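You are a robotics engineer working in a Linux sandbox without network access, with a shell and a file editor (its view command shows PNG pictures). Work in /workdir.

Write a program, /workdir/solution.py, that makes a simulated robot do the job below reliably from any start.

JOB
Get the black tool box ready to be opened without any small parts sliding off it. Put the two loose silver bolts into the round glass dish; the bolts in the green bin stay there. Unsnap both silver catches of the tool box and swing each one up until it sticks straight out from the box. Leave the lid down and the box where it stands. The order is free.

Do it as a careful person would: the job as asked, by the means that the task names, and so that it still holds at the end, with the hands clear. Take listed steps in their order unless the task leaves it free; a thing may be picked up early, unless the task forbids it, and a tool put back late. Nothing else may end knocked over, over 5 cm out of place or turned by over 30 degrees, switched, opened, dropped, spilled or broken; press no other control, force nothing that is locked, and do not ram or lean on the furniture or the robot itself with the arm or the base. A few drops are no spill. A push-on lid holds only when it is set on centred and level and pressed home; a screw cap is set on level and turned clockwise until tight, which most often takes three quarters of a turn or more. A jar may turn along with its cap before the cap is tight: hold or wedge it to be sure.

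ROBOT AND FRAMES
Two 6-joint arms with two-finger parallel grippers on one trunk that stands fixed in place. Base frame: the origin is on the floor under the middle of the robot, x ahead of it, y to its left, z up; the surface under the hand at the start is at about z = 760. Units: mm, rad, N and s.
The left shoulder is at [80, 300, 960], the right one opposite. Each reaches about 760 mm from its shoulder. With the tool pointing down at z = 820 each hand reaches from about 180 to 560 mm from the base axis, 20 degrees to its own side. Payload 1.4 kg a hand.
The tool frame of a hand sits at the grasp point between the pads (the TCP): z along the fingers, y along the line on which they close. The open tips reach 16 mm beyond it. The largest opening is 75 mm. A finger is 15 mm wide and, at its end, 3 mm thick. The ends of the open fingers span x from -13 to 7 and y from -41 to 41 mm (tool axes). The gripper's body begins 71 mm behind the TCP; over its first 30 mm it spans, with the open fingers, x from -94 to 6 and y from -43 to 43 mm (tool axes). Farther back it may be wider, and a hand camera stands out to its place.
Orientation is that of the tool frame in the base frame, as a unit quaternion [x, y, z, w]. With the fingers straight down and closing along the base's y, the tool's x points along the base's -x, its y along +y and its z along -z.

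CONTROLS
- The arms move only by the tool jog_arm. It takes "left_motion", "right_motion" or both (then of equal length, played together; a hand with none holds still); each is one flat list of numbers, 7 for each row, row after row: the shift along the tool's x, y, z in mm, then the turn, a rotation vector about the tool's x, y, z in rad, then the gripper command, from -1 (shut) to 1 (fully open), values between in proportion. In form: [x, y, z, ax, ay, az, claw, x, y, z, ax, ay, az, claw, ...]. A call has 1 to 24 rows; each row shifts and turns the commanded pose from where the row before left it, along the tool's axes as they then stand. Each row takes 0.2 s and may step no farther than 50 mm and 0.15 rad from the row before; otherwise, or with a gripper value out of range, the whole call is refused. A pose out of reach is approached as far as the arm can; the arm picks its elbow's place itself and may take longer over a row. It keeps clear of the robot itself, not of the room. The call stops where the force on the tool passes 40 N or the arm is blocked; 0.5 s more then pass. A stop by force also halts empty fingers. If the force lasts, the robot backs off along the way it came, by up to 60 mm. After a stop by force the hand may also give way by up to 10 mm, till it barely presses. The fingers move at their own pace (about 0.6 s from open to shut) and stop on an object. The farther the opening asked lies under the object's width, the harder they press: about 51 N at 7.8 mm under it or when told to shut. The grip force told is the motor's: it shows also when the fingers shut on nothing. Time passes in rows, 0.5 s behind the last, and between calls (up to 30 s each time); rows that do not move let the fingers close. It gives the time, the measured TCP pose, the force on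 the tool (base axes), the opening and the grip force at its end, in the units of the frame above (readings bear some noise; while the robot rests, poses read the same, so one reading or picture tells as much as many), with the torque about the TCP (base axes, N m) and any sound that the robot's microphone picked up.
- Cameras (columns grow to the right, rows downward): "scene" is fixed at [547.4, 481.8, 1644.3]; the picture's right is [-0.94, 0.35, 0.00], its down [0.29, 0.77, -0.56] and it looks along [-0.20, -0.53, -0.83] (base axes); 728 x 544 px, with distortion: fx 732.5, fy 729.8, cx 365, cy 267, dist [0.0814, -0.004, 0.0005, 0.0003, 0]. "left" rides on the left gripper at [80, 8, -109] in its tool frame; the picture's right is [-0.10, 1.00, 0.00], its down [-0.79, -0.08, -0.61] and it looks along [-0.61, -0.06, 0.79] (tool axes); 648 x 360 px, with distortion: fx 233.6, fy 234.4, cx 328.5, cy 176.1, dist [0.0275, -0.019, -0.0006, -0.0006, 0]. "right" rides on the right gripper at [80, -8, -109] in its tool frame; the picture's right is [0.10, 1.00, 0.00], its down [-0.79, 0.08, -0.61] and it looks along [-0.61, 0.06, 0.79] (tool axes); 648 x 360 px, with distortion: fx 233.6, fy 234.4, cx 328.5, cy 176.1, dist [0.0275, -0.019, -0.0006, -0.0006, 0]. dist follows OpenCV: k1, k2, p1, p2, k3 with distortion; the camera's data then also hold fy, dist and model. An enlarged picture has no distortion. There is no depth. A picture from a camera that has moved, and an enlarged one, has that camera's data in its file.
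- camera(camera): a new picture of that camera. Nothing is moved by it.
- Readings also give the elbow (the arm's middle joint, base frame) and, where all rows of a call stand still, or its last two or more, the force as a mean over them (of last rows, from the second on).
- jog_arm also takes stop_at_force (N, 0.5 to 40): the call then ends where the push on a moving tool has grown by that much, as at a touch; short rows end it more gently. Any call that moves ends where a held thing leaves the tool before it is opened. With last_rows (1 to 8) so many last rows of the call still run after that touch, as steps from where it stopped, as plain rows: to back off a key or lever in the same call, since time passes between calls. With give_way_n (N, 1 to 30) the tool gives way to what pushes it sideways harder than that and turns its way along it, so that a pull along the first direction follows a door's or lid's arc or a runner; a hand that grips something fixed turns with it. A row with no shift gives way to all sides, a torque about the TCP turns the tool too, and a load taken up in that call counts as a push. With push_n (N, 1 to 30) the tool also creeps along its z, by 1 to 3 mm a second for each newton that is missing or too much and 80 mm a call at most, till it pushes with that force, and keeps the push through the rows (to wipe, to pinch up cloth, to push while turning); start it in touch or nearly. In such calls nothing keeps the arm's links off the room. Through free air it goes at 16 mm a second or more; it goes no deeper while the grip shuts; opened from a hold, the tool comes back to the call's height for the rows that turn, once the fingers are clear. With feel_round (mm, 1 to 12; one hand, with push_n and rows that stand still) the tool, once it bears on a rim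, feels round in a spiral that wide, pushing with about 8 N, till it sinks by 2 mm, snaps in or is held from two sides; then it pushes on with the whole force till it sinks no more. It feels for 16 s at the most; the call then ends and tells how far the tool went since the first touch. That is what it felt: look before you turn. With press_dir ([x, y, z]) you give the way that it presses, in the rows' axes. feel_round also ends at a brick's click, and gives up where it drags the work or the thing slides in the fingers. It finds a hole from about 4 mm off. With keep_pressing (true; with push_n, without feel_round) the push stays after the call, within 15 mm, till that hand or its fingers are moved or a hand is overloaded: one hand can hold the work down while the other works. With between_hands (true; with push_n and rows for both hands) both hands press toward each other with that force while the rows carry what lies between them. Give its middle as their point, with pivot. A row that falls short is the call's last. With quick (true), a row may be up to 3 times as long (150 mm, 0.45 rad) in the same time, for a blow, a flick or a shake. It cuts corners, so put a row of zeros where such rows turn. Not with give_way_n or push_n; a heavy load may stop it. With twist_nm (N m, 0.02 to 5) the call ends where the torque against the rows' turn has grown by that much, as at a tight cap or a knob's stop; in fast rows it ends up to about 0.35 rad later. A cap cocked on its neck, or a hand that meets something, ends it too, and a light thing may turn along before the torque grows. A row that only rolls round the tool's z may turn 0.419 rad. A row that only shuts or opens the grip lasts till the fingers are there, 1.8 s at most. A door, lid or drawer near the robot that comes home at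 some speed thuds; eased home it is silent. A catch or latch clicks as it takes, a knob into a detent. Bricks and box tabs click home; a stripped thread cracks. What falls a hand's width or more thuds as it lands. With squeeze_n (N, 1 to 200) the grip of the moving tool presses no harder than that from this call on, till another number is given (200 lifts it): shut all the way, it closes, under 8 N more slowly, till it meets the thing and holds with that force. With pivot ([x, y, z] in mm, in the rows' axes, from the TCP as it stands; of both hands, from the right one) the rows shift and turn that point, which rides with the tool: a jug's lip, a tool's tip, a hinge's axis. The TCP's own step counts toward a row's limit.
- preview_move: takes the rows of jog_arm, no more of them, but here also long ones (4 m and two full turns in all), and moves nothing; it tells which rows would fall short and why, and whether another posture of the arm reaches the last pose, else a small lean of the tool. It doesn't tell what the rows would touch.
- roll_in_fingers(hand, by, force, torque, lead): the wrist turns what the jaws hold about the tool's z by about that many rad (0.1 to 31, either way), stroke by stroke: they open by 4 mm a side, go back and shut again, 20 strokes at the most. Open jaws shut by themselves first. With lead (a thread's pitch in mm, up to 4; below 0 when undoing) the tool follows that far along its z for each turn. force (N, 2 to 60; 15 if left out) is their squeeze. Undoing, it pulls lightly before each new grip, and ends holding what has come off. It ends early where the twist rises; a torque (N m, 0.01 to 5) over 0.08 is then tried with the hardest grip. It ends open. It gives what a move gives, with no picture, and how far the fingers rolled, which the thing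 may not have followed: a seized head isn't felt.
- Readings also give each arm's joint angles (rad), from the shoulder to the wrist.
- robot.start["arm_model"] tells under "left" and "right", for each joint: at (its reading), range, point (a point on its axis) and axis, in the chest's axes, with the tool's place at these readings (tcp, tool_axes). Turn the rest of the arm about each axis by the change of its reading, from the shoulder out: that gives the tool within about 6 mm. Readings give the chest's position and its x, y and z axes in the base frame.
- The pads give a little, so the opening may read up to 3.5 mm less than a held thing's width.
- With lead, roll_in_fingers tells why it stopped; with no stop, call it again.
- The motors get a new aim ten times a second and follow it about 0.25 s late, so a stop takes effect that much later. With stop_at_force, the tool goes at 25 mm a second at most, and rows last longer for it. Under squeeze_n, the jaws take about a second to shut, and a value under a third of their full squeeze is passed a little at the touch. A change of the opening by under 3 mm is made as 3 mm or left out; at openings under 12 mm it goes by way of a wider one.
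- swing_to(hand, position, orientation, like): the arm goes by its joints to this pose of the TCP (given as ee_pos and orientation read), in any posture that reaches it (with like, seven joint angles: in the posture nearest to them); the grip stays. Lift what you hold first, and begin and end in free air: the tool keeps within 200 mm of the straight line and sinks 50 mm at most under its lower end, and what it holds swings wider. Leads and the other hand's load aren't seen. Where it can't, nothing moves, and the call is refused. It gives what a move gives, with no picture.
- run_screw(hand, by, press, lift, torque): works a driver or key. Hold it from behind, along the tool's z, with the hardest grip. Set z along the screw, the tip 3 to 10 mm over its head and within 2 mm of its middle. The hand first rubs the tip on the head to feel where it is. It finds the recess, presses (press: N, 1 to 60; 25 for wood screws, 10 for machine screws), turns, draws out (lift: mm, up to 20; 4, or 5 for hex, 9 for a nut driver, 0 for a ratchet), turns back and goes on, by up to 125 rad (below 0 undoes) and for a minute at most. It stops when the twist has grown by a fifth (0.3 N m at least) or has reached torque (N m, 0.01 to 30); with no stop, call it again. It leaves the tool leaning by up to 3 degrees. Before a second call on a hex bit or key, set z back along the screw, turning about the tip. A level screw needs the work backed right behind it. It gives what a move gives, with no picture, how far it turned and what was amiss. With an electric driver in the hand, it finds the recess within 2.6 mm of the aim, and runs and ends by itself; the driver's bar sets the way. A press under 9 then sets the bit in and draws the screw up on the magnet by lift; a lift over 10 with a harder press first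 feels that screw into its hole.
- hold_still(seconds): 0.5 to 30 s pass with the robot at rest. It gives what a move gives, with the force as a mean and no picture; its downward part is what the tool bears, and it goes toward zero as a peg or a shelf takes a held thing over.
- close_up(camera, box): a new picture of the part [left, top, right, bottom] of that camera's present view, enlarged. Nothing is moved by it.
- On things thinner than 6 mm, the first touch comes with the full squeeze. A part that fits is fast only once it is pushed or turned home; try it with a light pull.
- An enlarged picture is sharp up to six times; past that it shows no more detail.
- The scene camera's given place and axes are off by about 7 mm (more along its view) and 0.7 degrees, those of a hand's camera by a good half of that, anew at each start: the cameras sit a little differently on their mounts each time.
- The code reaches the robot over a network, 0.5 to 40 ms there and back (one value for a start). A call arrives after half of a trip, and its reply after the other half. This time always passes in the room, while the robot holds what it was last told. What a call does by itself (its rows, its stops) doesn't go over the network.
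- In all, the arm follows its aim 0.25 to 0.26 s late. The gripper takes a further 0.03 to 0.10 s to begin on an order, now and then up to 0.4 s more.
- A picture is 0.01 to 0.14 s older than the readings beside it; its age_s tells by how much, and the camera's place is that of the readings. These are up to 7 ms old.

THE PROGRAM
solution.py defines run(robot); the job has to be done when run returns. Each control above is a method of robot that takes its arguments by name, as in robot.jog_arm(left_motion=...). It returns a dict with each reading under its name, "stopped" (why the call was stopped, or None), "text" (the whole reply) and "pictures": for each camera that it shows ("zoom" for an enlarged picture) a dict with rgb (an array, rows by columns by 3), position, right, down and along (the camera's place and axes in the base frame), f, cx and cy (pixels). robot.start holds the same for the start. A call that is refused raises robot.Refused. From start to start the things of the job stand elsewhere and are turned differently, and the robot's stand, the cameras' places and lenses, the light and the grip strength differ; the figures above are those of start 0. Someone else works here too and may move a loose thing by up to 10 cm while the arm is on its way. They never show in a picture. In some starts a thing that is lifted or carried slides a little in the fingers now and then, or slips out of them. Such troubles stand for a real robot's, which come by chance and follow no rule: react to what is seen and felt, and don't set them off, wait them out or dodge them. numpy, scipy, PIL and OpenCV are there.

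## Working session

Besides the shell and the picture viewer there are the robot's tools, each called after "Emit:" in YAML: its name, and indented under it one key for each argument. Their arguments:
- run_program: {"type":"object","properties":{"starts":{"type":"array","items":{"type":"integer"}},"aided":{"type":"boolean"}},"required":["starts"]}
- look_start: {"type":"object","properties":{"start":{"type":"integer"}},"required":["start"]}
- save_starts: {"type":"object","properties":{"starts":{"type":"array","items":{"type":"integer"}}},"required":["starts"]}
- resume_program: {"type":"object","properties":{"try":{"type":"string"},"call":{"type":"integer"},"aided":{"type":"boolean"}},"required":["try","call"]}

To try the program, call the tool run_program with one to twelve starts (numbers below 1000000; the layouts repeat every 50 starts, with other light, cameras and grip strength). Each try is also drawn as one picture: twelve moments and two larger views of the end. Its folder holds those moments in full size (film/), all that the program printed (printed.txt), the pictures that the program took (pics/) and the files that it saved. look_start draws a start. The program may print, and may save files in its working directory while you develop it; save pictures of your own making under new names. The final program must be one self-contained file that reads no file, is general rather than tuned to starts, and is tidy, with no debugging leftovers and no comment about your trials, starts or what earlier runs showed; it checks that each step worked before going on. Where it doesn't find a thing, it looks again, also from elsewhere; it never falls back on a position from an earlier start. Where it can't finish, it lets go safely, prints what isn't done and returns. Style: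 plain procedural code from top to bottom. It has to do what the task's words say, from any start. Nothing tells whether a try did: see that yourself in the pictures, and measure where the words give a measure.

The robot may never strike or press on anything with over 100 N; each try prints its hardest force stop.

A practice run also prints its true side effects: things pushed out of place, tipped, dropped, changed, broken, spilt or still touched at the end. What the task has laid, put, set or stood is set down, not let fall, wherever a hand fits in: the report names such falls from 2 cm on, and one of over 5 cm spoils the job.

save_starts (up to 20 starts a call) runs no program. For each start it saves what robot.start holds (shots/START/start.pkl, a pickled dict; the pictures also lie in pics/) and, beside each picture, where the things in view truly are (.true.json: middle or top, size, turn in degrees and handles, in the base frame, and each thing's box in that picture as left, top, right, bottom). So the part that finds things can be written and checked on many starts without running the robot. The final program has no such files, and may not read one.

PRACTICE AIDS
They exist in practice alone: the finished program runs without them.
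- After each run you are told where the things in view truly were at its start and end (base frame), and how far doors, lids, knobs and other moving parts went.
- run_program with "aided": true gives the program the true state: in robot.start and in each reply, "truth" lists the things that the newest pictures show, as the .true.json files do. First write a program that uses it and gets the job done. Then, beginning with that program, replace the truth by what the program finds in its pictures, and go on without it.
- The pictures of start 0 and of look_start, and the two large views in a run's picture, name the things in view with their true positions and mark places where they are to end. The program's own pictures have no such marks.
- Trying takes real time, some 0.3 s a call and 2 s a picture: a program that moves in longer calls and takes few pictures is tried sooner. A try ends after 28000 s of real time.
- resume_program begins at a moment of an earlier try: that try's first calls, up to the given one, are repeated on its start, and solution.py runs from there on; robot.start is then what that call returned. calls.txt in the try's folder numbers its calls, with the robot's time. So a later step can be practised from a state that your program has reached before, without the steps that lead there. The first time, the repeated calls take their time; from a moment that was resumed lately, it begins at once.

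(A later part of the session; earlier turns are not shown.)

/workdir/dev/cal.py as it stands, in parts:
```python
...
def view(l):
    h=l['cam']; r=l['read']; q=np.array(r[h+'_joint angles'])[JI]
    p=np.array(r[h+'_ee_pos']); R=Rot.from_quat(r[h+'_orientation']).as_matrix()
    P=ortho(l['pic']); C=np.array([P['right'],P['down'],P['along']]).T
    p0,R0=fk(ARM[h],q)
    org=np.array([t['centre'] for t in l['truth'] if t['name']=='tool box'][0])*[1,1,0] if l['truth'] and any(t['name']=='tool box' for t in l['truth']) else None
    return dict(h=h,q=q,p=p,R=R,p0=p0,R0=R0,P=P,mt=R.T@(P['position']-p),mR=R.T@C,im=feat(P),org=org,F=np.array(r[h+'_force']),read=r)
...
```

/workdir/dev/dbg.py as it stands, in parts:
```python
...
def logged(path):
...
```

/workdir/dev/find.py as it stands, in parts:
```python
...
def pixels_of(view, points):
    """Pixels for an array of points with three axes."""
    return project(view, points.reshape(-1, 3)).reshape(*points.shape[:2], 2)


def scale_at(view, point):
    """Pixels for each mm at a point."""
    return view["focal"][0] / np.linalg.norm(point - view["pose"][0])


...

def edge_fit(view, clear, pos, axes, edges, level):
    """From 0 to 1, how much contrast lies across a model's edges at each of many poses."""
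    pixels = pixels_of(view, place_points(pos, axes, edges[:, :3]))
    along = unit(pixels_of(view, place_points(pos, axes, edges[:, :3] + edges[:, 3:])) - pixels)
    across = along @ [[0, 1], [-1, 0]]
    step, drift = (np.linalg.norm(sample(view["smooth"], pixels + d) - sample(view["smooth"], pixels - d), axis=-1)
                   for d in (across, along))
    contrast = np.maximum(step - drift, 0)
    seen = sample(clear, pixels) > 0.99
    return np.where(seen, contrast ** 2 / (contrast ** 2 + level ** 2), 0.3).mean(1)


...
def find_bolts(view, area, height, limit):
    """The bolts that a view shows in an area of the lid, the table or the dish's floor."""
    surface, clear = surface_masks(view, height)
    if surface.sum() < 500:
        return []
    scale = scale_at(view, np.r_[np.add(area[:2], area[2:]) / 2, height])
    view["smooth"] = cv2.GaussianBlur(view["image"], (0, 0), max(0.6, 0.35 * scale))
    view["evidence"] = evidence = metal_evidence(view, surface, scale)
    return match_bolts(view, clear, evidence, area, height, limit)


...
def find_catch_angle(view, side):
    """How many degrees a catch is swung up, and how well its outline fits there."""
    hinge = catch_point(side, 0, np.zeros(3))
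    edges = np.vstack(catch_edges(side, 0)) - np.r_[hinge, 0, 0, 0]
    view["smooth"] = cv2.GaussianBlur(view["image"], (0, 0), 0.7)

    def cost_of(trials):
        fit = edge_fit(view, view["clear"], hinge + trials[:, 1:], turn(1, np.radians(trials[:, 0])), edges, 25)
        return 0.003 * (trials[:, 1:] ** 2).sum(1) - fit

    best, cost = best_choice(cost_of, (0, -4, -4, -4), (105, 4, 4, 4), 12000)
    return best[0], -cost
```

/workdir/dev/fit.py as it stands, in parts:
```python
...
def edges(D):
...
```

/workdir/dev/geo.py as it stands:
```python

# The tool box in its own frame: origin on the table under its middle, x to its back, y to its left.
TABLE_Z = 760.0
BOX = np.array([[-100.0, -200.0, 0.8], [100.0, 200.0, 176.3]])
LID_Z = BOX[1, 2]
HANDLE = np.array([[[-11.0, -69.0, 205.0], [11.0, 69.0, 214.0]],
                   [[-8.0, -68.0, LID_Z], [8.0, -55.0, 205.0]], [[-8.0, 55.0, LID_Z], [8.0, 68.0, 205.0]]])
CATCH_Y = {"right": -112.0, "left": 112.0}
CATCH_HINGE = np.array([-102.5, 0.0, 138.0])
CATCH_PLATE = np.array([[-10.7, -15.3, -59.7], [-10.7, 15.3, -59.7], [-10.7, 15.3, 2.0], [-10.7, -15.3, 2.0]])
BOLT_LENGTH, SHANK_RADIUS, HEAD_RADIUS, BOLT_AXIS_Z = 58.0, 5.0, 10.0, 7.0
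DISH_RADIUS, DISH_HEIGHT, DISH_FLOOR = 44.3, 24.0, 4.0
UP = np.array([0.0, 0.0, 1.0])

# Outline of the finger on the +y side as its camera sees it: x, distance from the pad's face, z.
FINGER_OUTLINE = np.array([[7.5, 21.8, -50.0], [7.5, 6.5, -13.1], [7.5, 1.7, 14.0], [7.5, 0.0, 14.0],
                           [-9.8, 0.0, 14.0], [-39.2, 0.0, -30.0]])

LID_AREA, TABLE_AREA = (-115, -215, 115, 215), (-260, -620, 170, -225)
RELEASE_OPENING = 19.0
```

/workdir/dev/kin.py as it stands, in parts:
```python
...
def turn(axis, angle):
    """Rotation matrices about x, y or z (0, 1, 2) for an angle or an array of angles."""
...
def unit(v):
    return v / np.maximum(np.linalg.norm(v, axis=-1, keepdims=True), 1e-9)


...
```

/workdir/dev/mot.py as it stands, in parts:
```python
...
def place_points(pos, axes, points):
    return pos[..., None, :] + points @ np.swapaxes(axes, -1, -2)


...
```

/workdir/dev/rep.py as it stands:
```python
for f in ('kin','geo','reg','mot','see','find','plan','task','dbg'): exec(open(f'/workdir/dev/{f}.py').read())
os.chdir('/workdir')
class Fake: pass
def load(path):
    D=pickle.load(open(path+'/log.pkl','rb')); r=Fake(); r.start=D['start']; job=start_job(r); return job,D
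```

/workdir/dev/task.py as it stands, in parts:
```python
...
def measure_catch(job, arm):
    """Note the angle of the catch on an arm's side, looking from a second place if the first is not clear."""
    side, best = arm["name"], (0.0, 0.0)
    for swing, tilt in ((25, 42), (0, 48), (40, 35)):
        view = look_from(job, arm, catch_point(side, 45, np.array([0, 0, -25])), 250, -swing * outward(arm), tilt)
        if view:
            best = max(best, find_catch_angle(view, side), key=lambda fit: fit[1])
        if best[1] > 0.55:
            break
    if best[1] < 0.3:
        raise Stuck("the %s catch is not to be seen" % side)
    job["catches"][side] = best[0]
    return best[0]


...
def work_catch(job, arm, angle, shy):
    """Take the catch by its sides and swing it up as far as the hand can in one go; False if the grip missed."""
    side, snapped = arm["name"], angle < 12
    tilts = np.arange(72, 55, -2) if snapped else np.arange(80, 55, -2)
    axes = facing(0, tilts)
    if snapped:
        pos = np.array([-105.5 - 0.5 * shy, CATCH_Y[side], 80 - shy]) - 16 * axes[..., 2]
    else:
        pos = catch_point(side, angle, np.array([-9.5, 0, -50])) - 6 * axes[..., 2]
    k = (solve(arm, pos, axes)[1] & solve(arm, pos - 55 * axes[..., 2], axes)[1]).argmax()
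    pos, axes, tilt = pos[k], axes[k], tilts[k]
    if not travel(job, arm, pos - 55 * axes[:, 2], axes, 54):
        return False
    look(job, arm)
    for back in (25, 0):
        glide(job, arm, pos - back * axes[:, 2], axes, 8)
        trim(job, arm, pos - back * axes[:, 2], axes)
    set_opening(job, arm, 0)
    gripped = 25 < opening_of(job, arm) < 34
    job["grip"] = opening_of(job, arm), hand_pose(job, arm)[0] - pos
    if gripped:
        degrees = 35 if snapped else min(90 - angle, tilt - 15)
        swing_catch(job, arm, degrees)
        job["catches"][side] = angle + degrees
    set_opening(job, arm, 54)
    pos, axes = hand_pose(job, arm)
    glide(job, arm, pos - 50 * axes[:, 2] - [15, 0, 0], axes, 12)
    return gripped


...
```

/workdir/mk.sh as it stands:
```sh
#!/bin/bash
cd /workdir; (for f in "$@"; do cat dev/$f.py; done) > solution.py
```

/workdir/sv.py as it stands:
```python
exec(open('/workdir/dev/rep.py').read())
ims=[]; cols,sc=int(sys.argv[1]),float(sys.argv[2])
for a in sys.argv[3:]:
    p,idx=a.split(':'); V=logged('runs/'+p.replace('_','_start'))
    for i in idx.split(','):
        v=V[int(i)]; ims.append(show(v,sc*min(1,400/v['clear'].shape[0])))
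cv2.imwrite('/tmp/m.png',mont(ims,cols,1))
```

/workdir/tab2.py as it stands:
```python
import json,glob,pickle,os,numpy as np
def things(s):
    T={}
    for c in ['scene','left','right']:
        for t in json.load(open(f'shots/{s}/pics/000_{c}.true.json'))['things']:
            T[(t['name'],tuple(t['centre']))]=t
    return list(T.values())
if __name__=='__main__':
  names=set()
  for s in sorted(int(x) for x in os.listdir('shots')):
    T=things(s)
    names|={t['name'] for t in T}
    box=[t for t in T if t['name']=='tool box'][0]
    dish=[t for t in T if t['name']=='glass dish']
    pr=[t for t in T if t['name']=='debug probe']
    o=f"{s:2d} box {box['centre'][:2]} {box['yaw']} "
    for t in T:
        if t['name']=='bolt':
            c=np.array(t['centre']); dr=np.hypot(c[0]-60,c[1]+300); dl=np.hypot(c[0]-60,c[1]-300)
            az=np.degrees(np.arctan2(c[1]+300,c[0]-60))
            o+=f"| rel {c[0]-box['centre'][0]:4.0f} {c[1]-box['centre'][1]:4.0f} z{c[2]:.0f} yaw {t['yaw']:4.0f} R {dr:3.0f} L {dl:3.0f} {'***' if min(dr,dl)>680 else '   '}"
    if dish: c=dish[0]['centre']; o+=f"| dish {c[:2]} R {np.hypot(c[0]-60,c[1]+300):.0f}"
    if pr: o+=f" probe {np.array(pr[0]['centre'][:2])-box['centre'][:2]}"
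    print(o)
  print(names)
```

```bash
cd /workdir && cat /tmp/t8.py /tmp/t11.py /tmp/t12.py; python3 - <<'E'
import json,glob
T=json.load(open(glob.glob('shots/0/**/*scene*.true.json',recursive=True)[0]))
print(type(T))
for t in (T if isinstance(T,list) else T['things']): print(t['name'],t.get('centre'),t.get('size'),t.get('yaw'))
E
```

```text
exec(open('/workdir/dev/rep.py').read())
from tab2 import things
job,D=load('runs/014_start7')
for s in range(40):
    T=things(s); org=box_truth(T); job['bolts']=true_bolts(T,org)
    for h in HANDS: job[h]['x'][:]=0; job[h]['x'][:3]=org
    for b in job['bolts']:
        o=''; t=time.time()
        for h in HANDS:
            arm=job[h]; P=plan_pinch(job,arm,b); o+=say_pinch(job,arm,b,P)+'| '
            if h=='right': c0=P['cost']
            if P['cost']<4: break
        if c0>3: print(s,b['pos'][:2].round(),round(np.degrees(b['yaw'])),o)
print(time.time()-t)
exec(open('/workdir/dev/rep.py').read())
from tab2 import things
if not os.path.exists('/tmp/starts.pkl'):
    S=[]
    for s in range(40):
        r=Fake(); r.start=pickle.load(open(f'shots/{s}/start.pkl','rb')); job=start_job(r); v=make_view(r.start['pictures']['scene']); v['pose']=camera_pose(v,job['scene']['x'])
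        T=things(s); v['org']=box_truth(T); v['TB']=true_bolts(T,v['org']); v['T']=T; v['path']='shot %d'%s; v['image']=v['image'].astype(np.float16); S.append(v)
    pickle.dump(S,open('/tmp/starts.pkl','wb'))
ims=[]
for name in('zooms','starts'):
  V=pickle.load(open(f'/tmp/{name}.pkl','rb')); tr=[]; fa=[]
  for v in V:
    v['image']=v['image'].astype(np.float32); B=bolts_on_lid(v); hit=[]
    for b in B:
        t=min(v['TB'],key=lambda t:np.linalg.norm(t['pos']-b['pos'])); d=np.linalg.norm((t['pos']-b['pos'])[:2]); dy=abs((np.degrees(b['yaw']-t['yaw'])+180)%360-180)
        (tr if d<15 else fa).append(b['score'])
        if d<15: hit.append(t)
        if (d<15 and (d>4 or dy>7 or b['score']<.6)) or (d>=15 and b['score']>.45):
            print(v['path'],bolt_err(b,v['TB'])); sc=1.5 if name=='zooms' else 3
            im=draw_bolt(v,b,None,sc); ims.append(crop_at(v,im,b['pos'],sc))
    if len(hit)!=2: print(v['path'],'hits',len(hit))
  print(name,np.sort(tr)[:8],np.sort(fa)[-8:])
cv2.imwrite('/tmp/m.png',mont(ims[:35],7,1))
exec(open('/workdir/dev/rep.py').read())
V=pickle.load(open(f'/tmp/zooms.pkl','rb'))+pickle.load(open(f'/tmp/starts.pkl','rb'))[:24]
for v in V:
    v['image']=v['image'].astype(np.float32); bolts_on_lid(v,limit=0); v['cl']=np.float32(lid_mask(v)[1])
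base=dict(PAR)
for ch in eval(sys.argv[1]):
    PAR.update(base); PAR.update(ch); E=[]; rng=np.random.default_rng(0)
    for v in V:
        for t in v['TB']:
            spot=t['pos']*[1,1,0]+[0,0,LID_Z+BOLT_AXIS_Z]+bolt_axis(t)*rng.uniform(-6,8)+rng.normal(0,1.5,3)*[1,1,0]
            b=fit_bolt(v,v['cl'],v['evidence'],spot,t['yaw']+rng.normal(0,.06)); d=b['pos']-t['pos']; dy=(np.degrees(b['yaw']-t['yaw'])+180)%360-180
            E.append((d@bolt_axis(t),np.cross(bolt_axis(t),d)[2],dy,b['flip'],b['score']))
    E=np.array(E); o=str(ch)
    for S in(E[:28],E[28:]):
        f=abs(S[:,2])>90; o+=' | flips %d rms %s min margin %.2f score %.2f'%(f.sum(),np.sqrt((S[~f,:3]**2).mean(0)),np.percentile(S[:,3]*(1-2*f),10),S[:,4].min())
    print(o)
<class 'dict'>
bolt [552.0, -17.0, 945.0] [58.0, 20.0, 17.0] 89.0
glass dish [486.0, -244.0, 772.0] [90.0, 88.0, 24.0] 27.0
bolt [620.0, 53.0, 945.0] [58.0, 20.0, 17.0] -141.0
right tool box catch [469.0, -12.0, 870.0] None None
left tool box catch [469.0, 212.0, 870.0] None None
debug probe [678.0, -254.0, 764.0] [54.0, 16.0, 8.0] -90.0
tool box lid [579.0, 100.0, 925.0] None None
tool box [575.0, 100.0, 820.0] [400.0, 209.0, 120.0] -90.0
cream debug wire [736.0, -169.0, 782.0] None None
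green debug wire [740.0, -172.0, 785.0] None None
blue debug wire [739.0, -170.0, 780.0] None None
purple debug wire [742.0, -172.0, 778.0] None None
red power plug [780.0, -345.0, 764.0] [7.0, 7.0, 30.0] -90.0
flux brush [669.0, -560.0, 766.0] [150.0, 14.0, 19.0] -90.0
orange jumper wire [759.0, -99.0, 849.0] None None
pink jumper wire [779.0, -73.0, 859.0] None None
```

```bash
cd /workdir && time python3 /tmp/t8.py
```

```text
0 [ 40. -47.] -141 r c4.0 t57 sl36 sk12 s-2 a-0 op36 J5 -25 J6 27 gap9/7| 
3 [56. -3.] -58 r c83.7 t57 sl57 sk14 s2 a-4 op16 J5 4 J6 92 gap-1/1| l c92.7 t69 sl53 sk4 s8 a-3 op29 J5 3 J6 60 gap-2/4| 
5 [ -22. -100.] -66 r c3.4 t67 sl26 sk27 s-1 a-0 op39 J5 -52 J6 -61 gap19/9| 
11 [-26. -30.] -98 r c3.1 t48 sl17 sk1 s6 a-2 op22 J5 -30 J6 -54 gap6/6| 
19 [ 68. -69.] 138 r c4.8 t62 sl46 sk14 s-0 a-1 op41 J5 19 J6 66 gap16/7| l c5.0 t59 sl26 sk9 s-2 a-0 op29 J5 -10 J6 25 gap3/7| 
22 [ 78. -87.] 31 r c38.1 t75 sl26 sk25 s-14 a-1 op44 J5 -29 J6 -35 gap8/5| l c106.8 t61 sl59 sk14 s-13 a-5 op17 J5 -4 J6 99 gap0/1| 
24 [ 58. -33.] -51 r c5.8 t50 sl49 sk8 s12 a-0 op44 J5 -2 J6 77 gap9/7| l c1.2 t47 sl3 sk10 s8 a0 op32 J5 18 J6 14 gap7/9| 
25 [ 52. -33.] 59 r c3.9 t48 sl11 sk30 s10 a-1 op41 J5 -13 J6 3 gap7/7| 
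26 [  60. -122.] 131 r c6.7 t65 sl52 sk9 s9 a-0 op43 J5 25 J6 74 gap15/6| l c6.9 t68 sl49 sk6 s15 a-1 op42 J5 -2 J6 54 gap8/7| 
28 [  88. -105.] 80 r c3.0 t62 sl31 sk15 s6 a-0 op37 J5 -26 J6 -50 gap22/9| 
29 [ 62. -83.] 100 r c3.3 t62 sl31 sk21 s3 a-0 op36 J5 -37 J6 -60 gap13/8| 
32 [ 64. -82.] 46 r c7.0 t61 sl34 sk7 s9 a-1 op31 J5 -3 J6 -41 gap5/6| l c49.7 t59 sl30 sk27 s6 a-1 op42 J5 -21 J6 -49 gap-1/10| 
34 [ 50. -81.] -9 r c6.3 t63 sl49 sk5 s3 a-1 op35 J5 -3 J6 56 gap9/5| l c104.7 t73 sl57 sk32 s-7 a-3 op38 J5 -21 J6 54 gap6/0| 
35 [ -4. -87.] 158 r c3.4 t36 sl23 sk0 s2 a-2 op21 J5 9 J6 55 gap6/6| 
37 [ 66. -32.] 171 r c3.5 t56 sl31 sk15 s6 a0 op35 J5 -9 J6 32 gap7/8| 
3.122150421142578
real	4m27.881s
user	3m58.198s
sys	0m11.954s
```

```bash
cd /workdir && python3 sv.py 2 1.1 016_11:3,6,13,14,20,30 && ls runs/016_start11/film
```

```text
00_0s.png
01_27s.png
02_38s.png
03_56s.png
04_82s.png
05_93s.png
06_117s.png
07_133s.png
08_157s.png
09_185s.png
10_207s.png
11_238s.png
```

View /tmp/m.png

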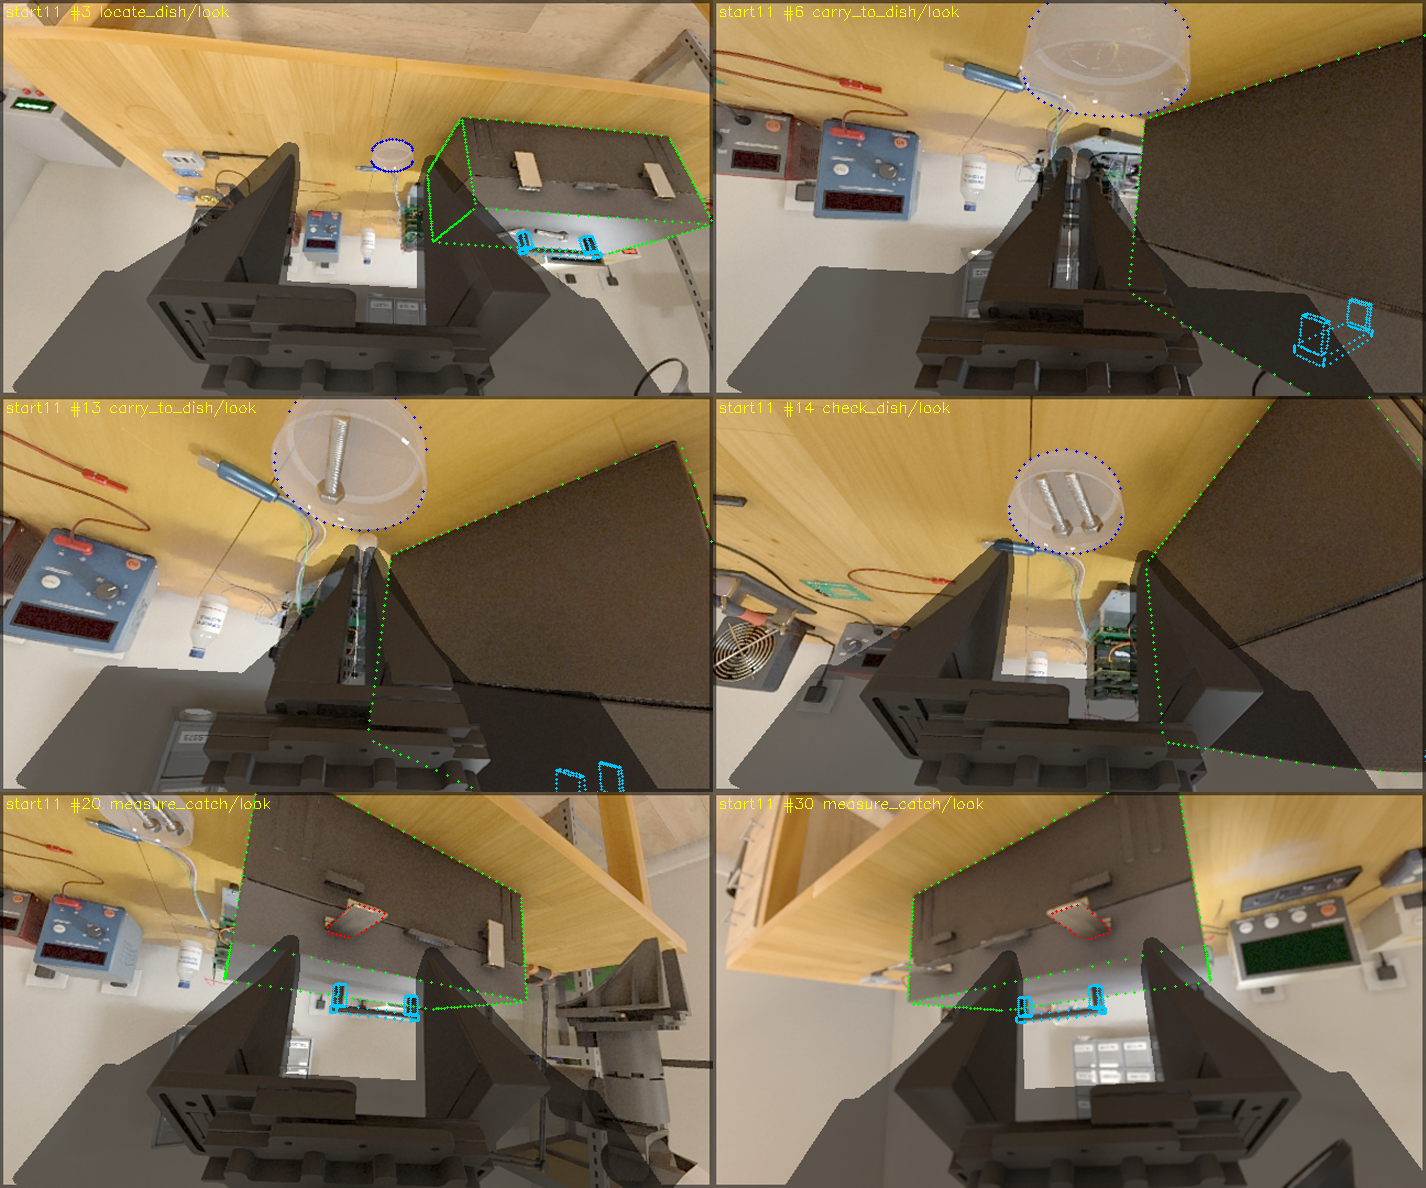

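```bash
cd /workdir && cp -r dev /tmp/dev_bak1 && python3 - <<'E'
import re
p='dev/find.py'; s=open(p).read()
s=s.replace('''def edge_fit(view, clear, pos, axes, edges, level):
    """From 0 to 1, how much contrast lies across a model's edges at each of many poses."""
    pixels = pixels_of(view, place_points(pos, axes, edges[:, :3]))
    along = unit(pixels_of(view, place_points(pos, axes, edges[:, :3] + edges[:, 3:])) - pixels)
''','''def soften(view, scale):
    """Prepare a view for fitting outlines to within about a millimetre, given its pixels for each mm."""
    view["reach"] = max(1.0, 0.6 * scale)
    view["smooth"] = cv2.GaussianBlur(view["image"], (0, 0), 0.6 * view["reach"])


def edge_fit(view, clear, pos, axes, edges, level):
    """From 0 to 1, how much contrast lies across a model's edges at each of many poses."""
    pixels = pixels_of(view, place_points(pos, axes, edges[:, :3]))
    along = view["reach"] * unit(pixels_of(view, place_points(pos, axes, edges[:, :3] + edges[:, 3:])) - pixels)
''')
s=s.replace('''    view["smooth"] = cv2.GaussianBlur(view["image"], (0, 0), max(0.6, 0.35 * scale))
''','''    soften(view, scale)
''')
s=s.replace('''    view["smooth"] = cv2.GaussianBlur(view["image"], (0, 0), 0.7)

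''','''    soften(view, scale_at(view, hinge))

''')
s=s.replace("turn(1, np.radians(trials[:, 0])), edges, 25)","turn(1, np.radians(trials[:, 0])), edges, LEVEL)")
open(p,'w').write(s)
p='dev/task.py'; s=open(p).read()
s=s.replace("np.array([-105.5 - 0.5 * shy, CATCH_Y[side], 80 - shy])","np.array([-106.8 - 0.5 * shy, CATCH_Y[side], 77.5 - shy])")
open(p,'w').write(s)
E
echo "LEVEL=25" >> dev/geo.py
cat > /tmp/t20.py <<'E'
exec(open('/workdir/dev/rep.py').read())
for r in ('016_start2','016_start11','015_start2','015_start4','015_start19'):
    try: V=logged('runs/'+r)
    except Exception as e: print(r,e); continue
    for v in V:
        if 'catch' in v:
            o=''
            for LEVEL in (25,15,10,6):
                o+=' | %.1f %.2f'%find_catch_angle(v,v['side'])
            print(r,v['i'],v['side'],o)
        if 'found' in v and 'count_laid' in v['tag']:
            print(r,v['i'],[round(b['score'],2) for b in v['found']],[round(b['score'],2) for b in find_bolts(v,v['area'],v['height'],3)])
E
python3 /tmp/t20.py
```

```text
016_start2 8 [np.float64(0.66)] [np.float64(0.79)]
016_start2 13 [np.float64(0.64), np.float64(0.61)] [np.float64(0.77), np.float64(0.74)]
016_start2 14 right  | 0.7 0.94 | 0.6 0.98 | 0.6 0.99 | 0.3 1.00
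016_start2 16 right  | 1.0 0.92 | 0.2 0.97 | 0.9 0.98 | 0.0 0.99
016_start2 18 right  | 30.4 0.97 | 30.0 0.99 | 30.5 0.99 | 30.1 1.00
016_start2 20 right  | 90.1 0.58 | 90.2 0.68 | 90.2 0.75 | 90.2 0.81
016_start2 24 left  | 0.0 0.95 | 0.0 0.98 | 0.0 0.99 | 0.0 1.00
016_start2 26 left  | 32.1 0.97 | 32.7 0.99 | 32.3 0.99 | 31.1 1.00
016_start2 28 left  | 89.2 0.57 | 88.8 0.65 | 87.9 0.73 | 86.8 0.81
016_start2 29 left  | 83.3 0.34 | 86.7 0.42 | 87.3 0.50 | 91.3 0.64
016_start2 30 left  | 88.0 0.62 | 88.2 0.71 | 89.6 0.78 | 89.1 0.84
016_start11 8 [np.float64(1.03)] [np.float64(1.09)]
016_start11 15 [np.float64(1.08), np.float64(0.97), np.float64(0.25)] [np.float64(1.12), np.float64(1.03), np.float64(0.3)]
016_start11 16 right  | 0.0 0.97 | 0.0 0.99 | 0.1 0.99 | 0.0 1.00
016_start11 18 right  | 28.5 0.97 | 28.5 0.99 | 28.1 0.99 | 28.4 1.00
016_start11 20 right  | 89.7 0.57 | 89.6 0.68 | 88.7 0.76 | 88.5 0.85
016_start11 24 left  | 4.5 0.91 | 4.6 0.96 | 0.9 0.98 | 0.2 0.99
016_start11 26 left  | 4.4 0.91 | 4.1 0.96 | 0.0 0.98 | 0.0 0.99
016_start11 28 left  | 33.1 0.94 | 32.8 0.98 | 32.0 0.99 | 31.9 1.00
016_start11 30 left  | 88.1 0.45 | 88.2 0.56 | 86.3 0.63 | 86.4 0.73
016_start11 31 left  | 84.4 0.30 | 84.8 0.37 | 86.7 0.45 | 87.1 0.57
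016_start11 32 left  | 88.0 0.56 | 87.4 0.65 | 89.8 0.73 | 90.1 0.83
015_start2 'x'
015_start4 'x'
015_start19 'x'
```

```bash
cd /workdir && sed -i '/^LEVEL=25/d' dev/geo.py && sed -i 's/edges, LEVEL)/edges, 15)/' dev/find.py && sed -i 's/((25, 42), (0, 48), (40, 35))/((25, 42), (40, 35), (10, 48))/; s/if best\[1\] < 0.3:/if best[1] < 0.35:/' dev/task.py && ./mk.sh kin geo reg mot see find plan task dbg spy && python3 -c "import solution"
```

```text
(no output)
```

Emit:
run_program:
  starts: [3,22,26,5,34,24,25,32]
  aided: true

```text
start 3: the program crashed; ended at 381 s after 216 calls; force stops 0; side effects: none; picture: runs/018_start3/film.png
truly, at the start (base frame, mm): bolt middle [736.0, -3.0, 945.0], turned -58.0 degrees; glass dish middle [688.0, -425.0, 772.0], turned 51.0 degrees; bolt middle [612.0, 12.0, 945.0], turned -96.0 degrees; right tool box catch middle [569.0, -112.0, 870.0], turned to -0.0 degrees (shut 0.0, open 100.0); left tool box catch middle [569.0, 112.0, 870.0], turned to -0.0 degrees (shut 0.0, open 100.0); debug probe middle [778.0, -354.0, 764.0], turned -90.0 degrees; tool box lid middle [679.0, 0.0, 925.0], turned to -0.0 degrees (shut 0.0, open 105.0); tool box middle [675.0, 0.0, 820.0], turned -90.0 degrees
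truly, at the end (base frame, mm): bolt middle [734.0, -5.0, 945.0], turned -58.0 degrees; glass dish middle [688.0, -425.0, 772.0], turned 51.0 degrees; bolt middle [691.0, -414.0, 773.0], turned 167.0 degrees; right tool box catch middle [567.0, -113.0, 870.0], turned to -0.0 degrees (shut 0.0, open 100.0); left tool box catch middle [568.0, 111.0, 870.0], turned to -0.0 degrees (shut 0.0, open 100.0); tool box lid middle [677.0, -1.0, 925.0], turned to -0.0 degrees (shut 0.0, open 105.0); tool box middle [674.0, -1.0, 820.0], turned -90.0 degrees; long white jumper wire middle [877.0, -168.0, 864.0]; pink jumper wire middle [879.0, -173.0, 859.0]; yellow jumper wire middle [941.0, -150.0, 942.0]; orange jumper wire middle [859.0, -199.0, 849.0]; USB dock middle [868.0, 85.0, 775.0], turned -90.0 degrees; white jumper wire middle [950.0, -157.0, 940.0]; black serial cable middle [902.0, -75.0, 777.0]; blue USB plug middle [910.0, 13.0, 778.0], turned 71.0 degrees; small logic chip middle [904.0, -208.0, 886.0], turned -90.0 degrees
truly, parts that move: right tool box catch turns from 0 (shut) to 100 (open) degrees: -0 at the start, -0 to -0 on the way, -0 at the end; left tool box catch turns from 0 (shut) to 100 (open) degrees: -0 at the start, -0 to -0 on the way, -0 at the end; tool box lid turns from 0 (shut) to 105 (open) degrees: -0 at the start, -0 to -0 on the way, -0 at the end
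Not done: no clear way for the right hand
Traceback (most recent call last):
  File "solution.py", line 1330, in run
    try: _run(Spy(robot))
         ~~~~^^^^^^^^^^^^
  File "solution.py", line 1220, in run
    go_home(job, job[name])
    ~~~~~~~^^^^^^^^^^^^^^^^
  File "solution.py", line 1294, in g
    try: r=f(*a,**k)
           ~^^^^^^^^
  File "solution.py", line 908, in go_home
    return travel(job, arm, *into_box(arm["x"], np.array([300, 330 * outward(arm), 1030]), facing(0, 26)), 75)
  File "solution.py", line 1294, in g
    try: r=f(*a,**k)
           ~^^^^^^^^
  File "solution.py", line 497, in travel
    raise Stuck("no clear way for the %s hand" % arm["name"])
<run_path>.Stuck: no clear way for the right hand

start 22: the program ran to its end; ended at 422 s after 250 calls; force stops 0; side effects: none; picture: runs/018_start22/film.png
truly, at the start (base frame, mm): bolt middle [757.0, 13.0, 945.0], turned 31.0 degrees; glass dish middle [592.0, -250.0, 772.0], turned 36.0 degrees; bolt middle [620.0, -71.0, 945.0], turned 62.0 degrees; right tool box catch middle [569.0, -12.0, 870.0], turned to -0.0 degrees (shut 0.0, open 100.0); left tool box catch middle [569.0, 212.0, 870.0], turned to -0.0 degrees (shut 0.0, open 100.0); tool box lid middle [679.0, 100.0, 925.0], turned to -0.0 degrees (shut 0.0, open 105.0); tool box middle [675.0, 100.0, 820.0], turned -90.0 degrees; debug probe middle [778.0, -254.0, 764.0], turned -90.0 degrees
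truly, at the end (base frame, mm): bolt middle [757.0, -63.0, 942.0], turned 9.0 degrees; glass dish middle [592.0, -250.0, 772.0], turned 36.0 degrees; bolt middle [591.0, -238.0, 773.0], turned -8.0 degrees; right tool box catch middle [548.0, -13.0, 905.0], turned to 88.0 degrees (shut 0.0, open 100.0); left tool box catch middle [547.0, 211.0, 906.0], turned to 90.1 degrees (shut 0.0, open 100.0); tool box lid middle [677.0, 100.0, 925.0], turned to -0.0 degrees (shut 0.0, open 105.0)
truly, parts that move: right tool box catch turns from 0 (shut) to 100 (open) degrees: -0 at the start, -0 to 88.8 on the way, 88 at the end; left tool box catch turns from 0 (shut) to 100 (open) degrees: -0 at the start, -0 to 90.1 on the way, 90.1 at the end; tool box lid turns from 0 (shut) to 105 (open) degrees: -0 at the start, -0 to -0 on the way, -0 at the end; lamp shade turns from 0 (shut) to 40 (open) degrees: 0 at the start, 0 to 0 on the way, 0 at the end; tweezer leg turns from 0 (shut) to 4 (open) degrees: 0 at the start, 0 to 0 on the way, 0 at the end
Not done: the bolts do not get into the dish

start 26: the program ran to its end; ended at 408 s after 228 calls; force stops 0; side effects: none; picture: runs/018_start26/film.png
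truly, at the start (base frame, mm): bolt middle [739.0, -22.0, 945.0], turned 131.0 degrees; glass dish middle [559.0, -239.0, 772.0], turned 159.0 degrees; bolt middle [610.0, 23.0, 945.0], turned -151.0 degrees; right tool box catch middle [569.0, -12.0, 870.0], turned to -0.0 degrees (shut 0.0, open 100.0); left tool box catch middle [569.0, 212.0, 870.0], turned to -0.0 degrees (shut 0.0, open 100.0); tool box lid middle [679.0, 100.0, 925.0], turned to -0.0 degrees (shut 0.0, open 105.0); tool box middle [675.0, 100.0, 820.0], turned -90.0 degrees; debug probe middle [778.0, -254.0, 764.0], turned -90.0 degrees
truly, at the end (base frame, mm): bolt middle [773.0, -8.0, 944.0], turned 58.0 degrees; glass dish middle [559.0, -239.0, 772.0], turned 159.0 degrees; bolt middle [560.0, -251.0, 773.0], turned -149.0 degrees; right tool box catch middle [550.0, -12.0, 906.0], turned to 89.9 degrees (shut 0.0, open 100.0); left tool box catch middle [549.0, 212.0, 905.0], turned to 89.4 degrees (shut 0.0, open 100.0)
truly, parts that move: right tool box catch turns from 0 (shut) to 100 (open) degrees: -0 at the start, -0 to 90.3 on the way, 89.9 at the end; left tool box catch turns from 0 (shut) to 100 (open) degrees: -0 at the start, -0 to 89.4 on the way, 89.4 at the end; tool box lid turns from 0 (shut) to 105 (open) degrees: -0 at the start, -0 to -0 on the way, -0 at the end; lamp shade turns from 0 (shut) to 40 (open) degrees: 0 at the start, 0 to 0 on the way, 0 at the end; tweezer leg turns from 0 (shut) to 4 (open) degrees: 0 at the start, 0 to 0 on the way, 0 at the end
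Not done: the bolts do not get into the dish

start 5: the program ran to its end; ended at 222 s after 147 calls; force stops 0; side effects: none; picture: runs/018_start5/film.png
truly, at the start (base frame, mm): bolt middle [738.0, -24.0, 945.0], turned -139.0 degrees; glass dish middle [625.0, -170.0, 772.0], turned -97.0 degrees; bolt middle [658.0, 0.0, 945.0], turned -66.0 degrees; right tool box catch middle [569.0, -12.0, 870.0], turned to -0.0 degrees (shut 0.0, open 100.0); left tool box catch middle [569.0, 212.0, 870.0], turned to -0.0 degrees (shut 0.0, open 100.0); tool box lid middle [679.0, 100.0, 925.0], turned to -0.0 degrees (shut 0.0, open 105.0); tool box middle [675.0, 100.0, 820.0], turned -90.0 degrees; debug probe middle [778.0, -254.0, 764.0], turned -90.0 degrees
truly, at the end (base frame, mm): bolt middle [633.0, -172.0, 773.0], turned -169.0 degrees; glass dish middle [625.0, -170.0, 772.0], turned -97.0 degrees; bolt middle [624.0, -191.0, 772.0], turned -176.0 degrees; right tool box catch middle [548.0, -13.0, 904.0], turned to 85.6 degrees (shut 0.0, open 100.0); left tool box catch middle [547.0, 211.0, 906.0], turned to 89.5 degrees (shut 0.0, open 100.0); tool box lid middle [678.0, 100.0, 925.0], turned to -0.0 degrees (shut 0.0, open 105.0)
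truly, parts that move: right tool box catch turns from 0 (shut) to 100 (open) degrees: -0 at the start, -0 to 86 on the way, 85.6 at the end; left tool box catch turns from 0 (shut) to 100 (open) degrees: -0 at the start, -0 to 89.5 on the way, 89.5 at the end; tool box lid turns from 0 (shut) to 105 (open) degrees: -0 at the start, -0 to -0 on the way, -0 at the end; lamp shade turns from 0 (shut) to 40 (open) degrees: 0 at the start, 0 to 0 on the way, 0 at the end; tweezer leg turns from 0 (shut) to 4 (open) degrees: 0 at the start, 0 to 0 on the way, 0 at the end
Not done: no further loose bolt is to be seen

start 34: the program ran to its end; ended at 449 s after 264 calls; force stops 0; side effects: none; picture: runs/018_start34/film.png
truly, at the start (base frame, mm): bolt middle [730.0, -31.0, 945.0], turned -9.0 degrees; glass dish middle [576.0, -279.0, 772.0], turned -35.0 degrees; bolt middle [660.0, -92.0, 945.0], turned -68.0 degrees; right tool box catch middle [569.0, -62.0, 870.0], turned to -0.0 degrees (shut 0.0, open 100.0); left tool box catch middle [569.0, 162.0, 870.0], turned to -0.0 degrees (shut 0.0, open 100.0); tool box lid middle [679.0, 50.0, 925.0], turned to -0.0 degrees (shut 0.0, open 105.0); tool box middle [675.0, 50.0, 820.0], turned -90.0 degrees; debug probe middle [778.0, -304.0, 764.0], turned -90.0 degrees
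truly, at the end (base frame, mm): bolt middle [731.0, 7.0, 945.0], turned 4.0 degrees; glass dish middle [576.0, -279.0, 772.0], turned -35.0 degrees; bolt middle [584.0, -265.0, 770.0], turned -12.0 degrees; right tool box catch middle [550.0, -60.0, 904.0], turned to 85.6 degrees (shut 0.0, open 100.0); left tool box catch middle [549.0, 164.0, 906.0], turned to 90.1 degrees (shut 0.0, open 100.0)
truly, parts that move: right tool box catch turns from 0 (shut) to 100 (open) degrees: -0 at the start, -0 to 86 on the way, 85.6 at the end; left tool box catch turns from 0 (shut) to 100 (open) degrees: -0 at the start, -0 to 90.1 on the way, 90.1 at the end; tool box lid turns from 0 (shut) to 105 (open) degrees: -0 at the start, -0 to -0 on the way, -0 at the end; lamp shade turns from 0 (shut) to 40 (open) degrees: 0 at the start, 0 to 0 on the way, 0 at the end; tweezer leg turns from 0 (shut) to 4 (open) degrees: 0 at the start, 0 to 0 on the way, 0 at the end
Not done: the bolts do not get into the dish

start 24: the program ran to its end; ended at 378 s after 234 calls; force stops 0; side effects: none; picture: runs/018_start24/film.png
truly, at the start (base frame, mm): bolt middle [638.0, 67.0, 945.0], turned -51.0 degrees; glass dish middle [490.0, -286.0, 772.0], turned 146.0 degrees; bolt middle [522.0, 59.0, 945.0], turned -136.0 degrees; right tool box catch middle [469.0, -12.0, 870.0], turned to -0.0 degrees (shut 0.0, open 100.0); left tool box catch middle [469.0, 212.0, 870.0], turned to -0.0 degrees (shut 0.0, open 100.0); debug probe middle [678.0, -254.0, 764.0], turned -90.0 degrees; tool box lid middle [579.0, 100.0, 925.0], turned to -0.0 degrees (shut 0.0, open 105.0); tool box middle [575.0, 100.0, 820.0], turned -90.0 degrees; cream debug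 wire middle [736.0, -169.0, 782.0]; green debug wire middle [740.0, -172.0, 785.0]; blue debug wire middle [739.0, -170.0, 780.0]; purple debug wire middle [742.0, -172.0, 778.0]; red power plug middle [780.0, -345.0, 764.0], turned -90.0 degrees; flux brush middle [669.0, -560.0, 766.0], turned -90.0 degrees; orange jumper wire middle [759.0, -99.0, 849.0]; pink jumper wire middle [779.0, -73.0, 859.0]
truly, at the end (base frame, mm): bolt middle [474.0, -276.0, 770.0], turned 60.0 degrees; glass dish middle [490.0, -286.0, 772.0], turned 146.0 degrees; bolt middle [495.0, -294.0, 773.0], turned -119.0 degrees; right tool box catch middle [450.0, -11.0, 906.0], turned to 90.8 degrees (shut 0.0, open 100.0); left tool box catch middle [450.0, 213.0, 906.0], turned to 90.6 degrees (shut 0.0, open 100.0); tool box lid middle [580.0, 101.0, 925.0], turned to -0.0 degrees (shut 0.0, open 105.0); tool box middle [577.0, 101.0, 820.0], turned -90.0 degrees
truly, parts that move: right tool box catch turns from 0 (shut) to 100 (open) degrees: -0 at the start, -0 to 91.2 on the way, 90.8 at the end; left tool box catch turns from 0 (shut) to 100 (open) degrees: -0 at the start, -0 to 90.6 on the way, 90.6 at the end; tool box lid turns from 0 (shut) to 105 (open) degrees: -0 at the start, -0 to -0 on the way, -0 at the end; lamp shade turns from 0 (shut) to 40 (open) degrees: 0 at the start, 0 to 0 on the way, 0 at the end; tweezer leg turns from 0 (shut) to 4 (open) degrees: 0 at the start, 0 to 0 on the way, 0 at the end

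start 25: the program ran to its end; ended at 198 s after 143 calls; force stops 0; side effects: none; picture: runs/018_start25/film.png
truly, at the start (base frame, mm): bolt middle [563.0, -98.0, 945.0], turned 40.0 degrees; glass dish middle [570.0, -424.0, 772.0], turned 91.0 degrees; bolt middle [631.0, -33.0, 945.0], turned 59.0 degrees; right tool box catch middle [469.0, -112.0, 870.0], turned to -0.0 degrees (shut 0.0, open 100.0); left tool box catch middle [469.0, 112.0, 870.0], turned to -0.0 degrees (shut 0.0, open 100.0); debug probe middle [678.0, -354.0, 764.0], turned -90.0 degrees; tool box lid middle [579.0, 0.0, 925.0], turned to -0.0 degrees (shut 0.0, open 105.0); cream debug wire middle [736.0, -269.0, 782.0]; tool box middle [575.0, 0.0, 820.0], turned -90.0 degrees; green debug wire middle [740.0, -272.0, 785.0]; blue debug wire middle [739.0, -270.0, 780.0]; purple debug wire middle [742.0, -272.0, 778.0]; orange jumper wire middle [759.0, -199.0, 849.0]; long white jumper wire middle [777.0, -168.0, 864.0]; pink jumper wire middle [779.0, -173.0, 859.0]; purple wire middle [782.0, -167.0, 802.0]
truly, at the end (base frame, mm): bolt middle [576.0, -415.0, 773.0], turned -19.0 degrees; glass dish middle [571.0, -425.0, 772.0], turned 89.0 degrees; bolt middle [575.0, -439.0, 773.0], turned -14.0 degrees; right tool box catch middle [449.0, -117.0, 906.0], turned to 91.0 degrees (shut 0.0, open 100.0); left tool box catch middle [450.0, 107.0, 906.0], turned to 90.3 degrees (shut 0.0, open 100.0); tool box lid middle [580.0, -5.0, 925.0], turned to -0.0 degrees (shut 0.0, open 105.0)
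truly, parts that move: right tool box catch turns from 0 (shut) to 100 (open) degrees: -0 at the start, -0 to 91.3 on the way, 91 at the end; left tool box catch turns from 0 (shut) to 100 (open) degrees: -0 at the start, -0 to 90.3 on the way, 90.3 at the end; tool box lid turns from 0 (shut) to 105 (open) degrees: -0 at the start, -0 to -0 on the way, -0 at the end; lamp shade turns from 0 (shut) to 40 (open) degrees: 0 at the start, 0 to 0 on the way, 0 at the end

start 32: the program ran to its end; ended at 248 s after 178 calls; force stops 0; side effects: none; picture: runs/018_start32/film.png
truly, at the start (base frame, mm): bolt middle [693.0, 18.0, 945.0], turned 46.0 degrees; glass dish middle [535.0, -218.0, 772.0], turned -40.0 degrees; bolt middle [577.0, 28.0, 945.0], turned 168.0 degrees; right tool box catch middle [519.0, -12.0, 870.0], turned to -0.0 degrees (shut 0.0, open 100.0); left tool box catch middle [519.0, 212.0, 870.0], turned to -0.0 degrees (shut 0.0, open 100.0); tool box lid middle [629.0, 100.0, 925.0], turned to -0.0 degrees (shut 0.0, open 105.0); tool box middle [625.0, 100.0, 820.0], turned -90.0 degrees; debug probe middle [728.0, -254.0, 764.0], turned -90.0 degrees; cream debug wire middle [786.0, -169.0, 782.0]; green debug wire middle [790.0, -172.0, 785.0]; blue debug wire middle [789.0, -170.0, 780.0]; purple debug wire middle [792.0, -172.0, 778.0]; flux brush middle [719.0, -560.0, 766.0], turned -90.0 degrees
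truly, at the end (base frame, mm): bolt middle [530.0, -233.0, 771.0], turned -30.0 degrees; glass dish middle [535.0, -218.0, 772.0], turned -40.0 degrees; bolt middle [537.0, -210.0, 773.0], turned 159.0 degrees; right tool box catch middle [493.0, -12.0, 905.0], turned to 88.9 degrees (shut 0.0, open 100.0); left tool box catch middle [495.0, 212.0, 906.0], turned to 90.3 degrees (shut 0.0, open 100.0); tool box lid middle [624.0, 99.0, 925.0], turned to -0.0 degrees (shut 0.0, open 105.0)
truly, parts that move: right tool box catch turns from 0 (shut) to 100 (open) degrees: -0 at the start, -0 to 89.2 on the way, 88.9 at the end; left tool box catch turns from 0 (shut) to 100 (open) degrees: -0 at the start, -0 to 90.3 on the way, 90.3 at the end; tool box lid turns from 0 (shut) to 105 (open) degrees: -0 at the start, -0 to -0 on the way, -0 at the end; lamp shade turns from 0 (shut) to 40 (open) degrees: 0 at the start, 0 to 0 on the way, 0 at the end; tweezer leg turns from 0 (shut) to 4 (open) degrees: 0 at the start, 0 to 0 on the way, 0 at the end
```

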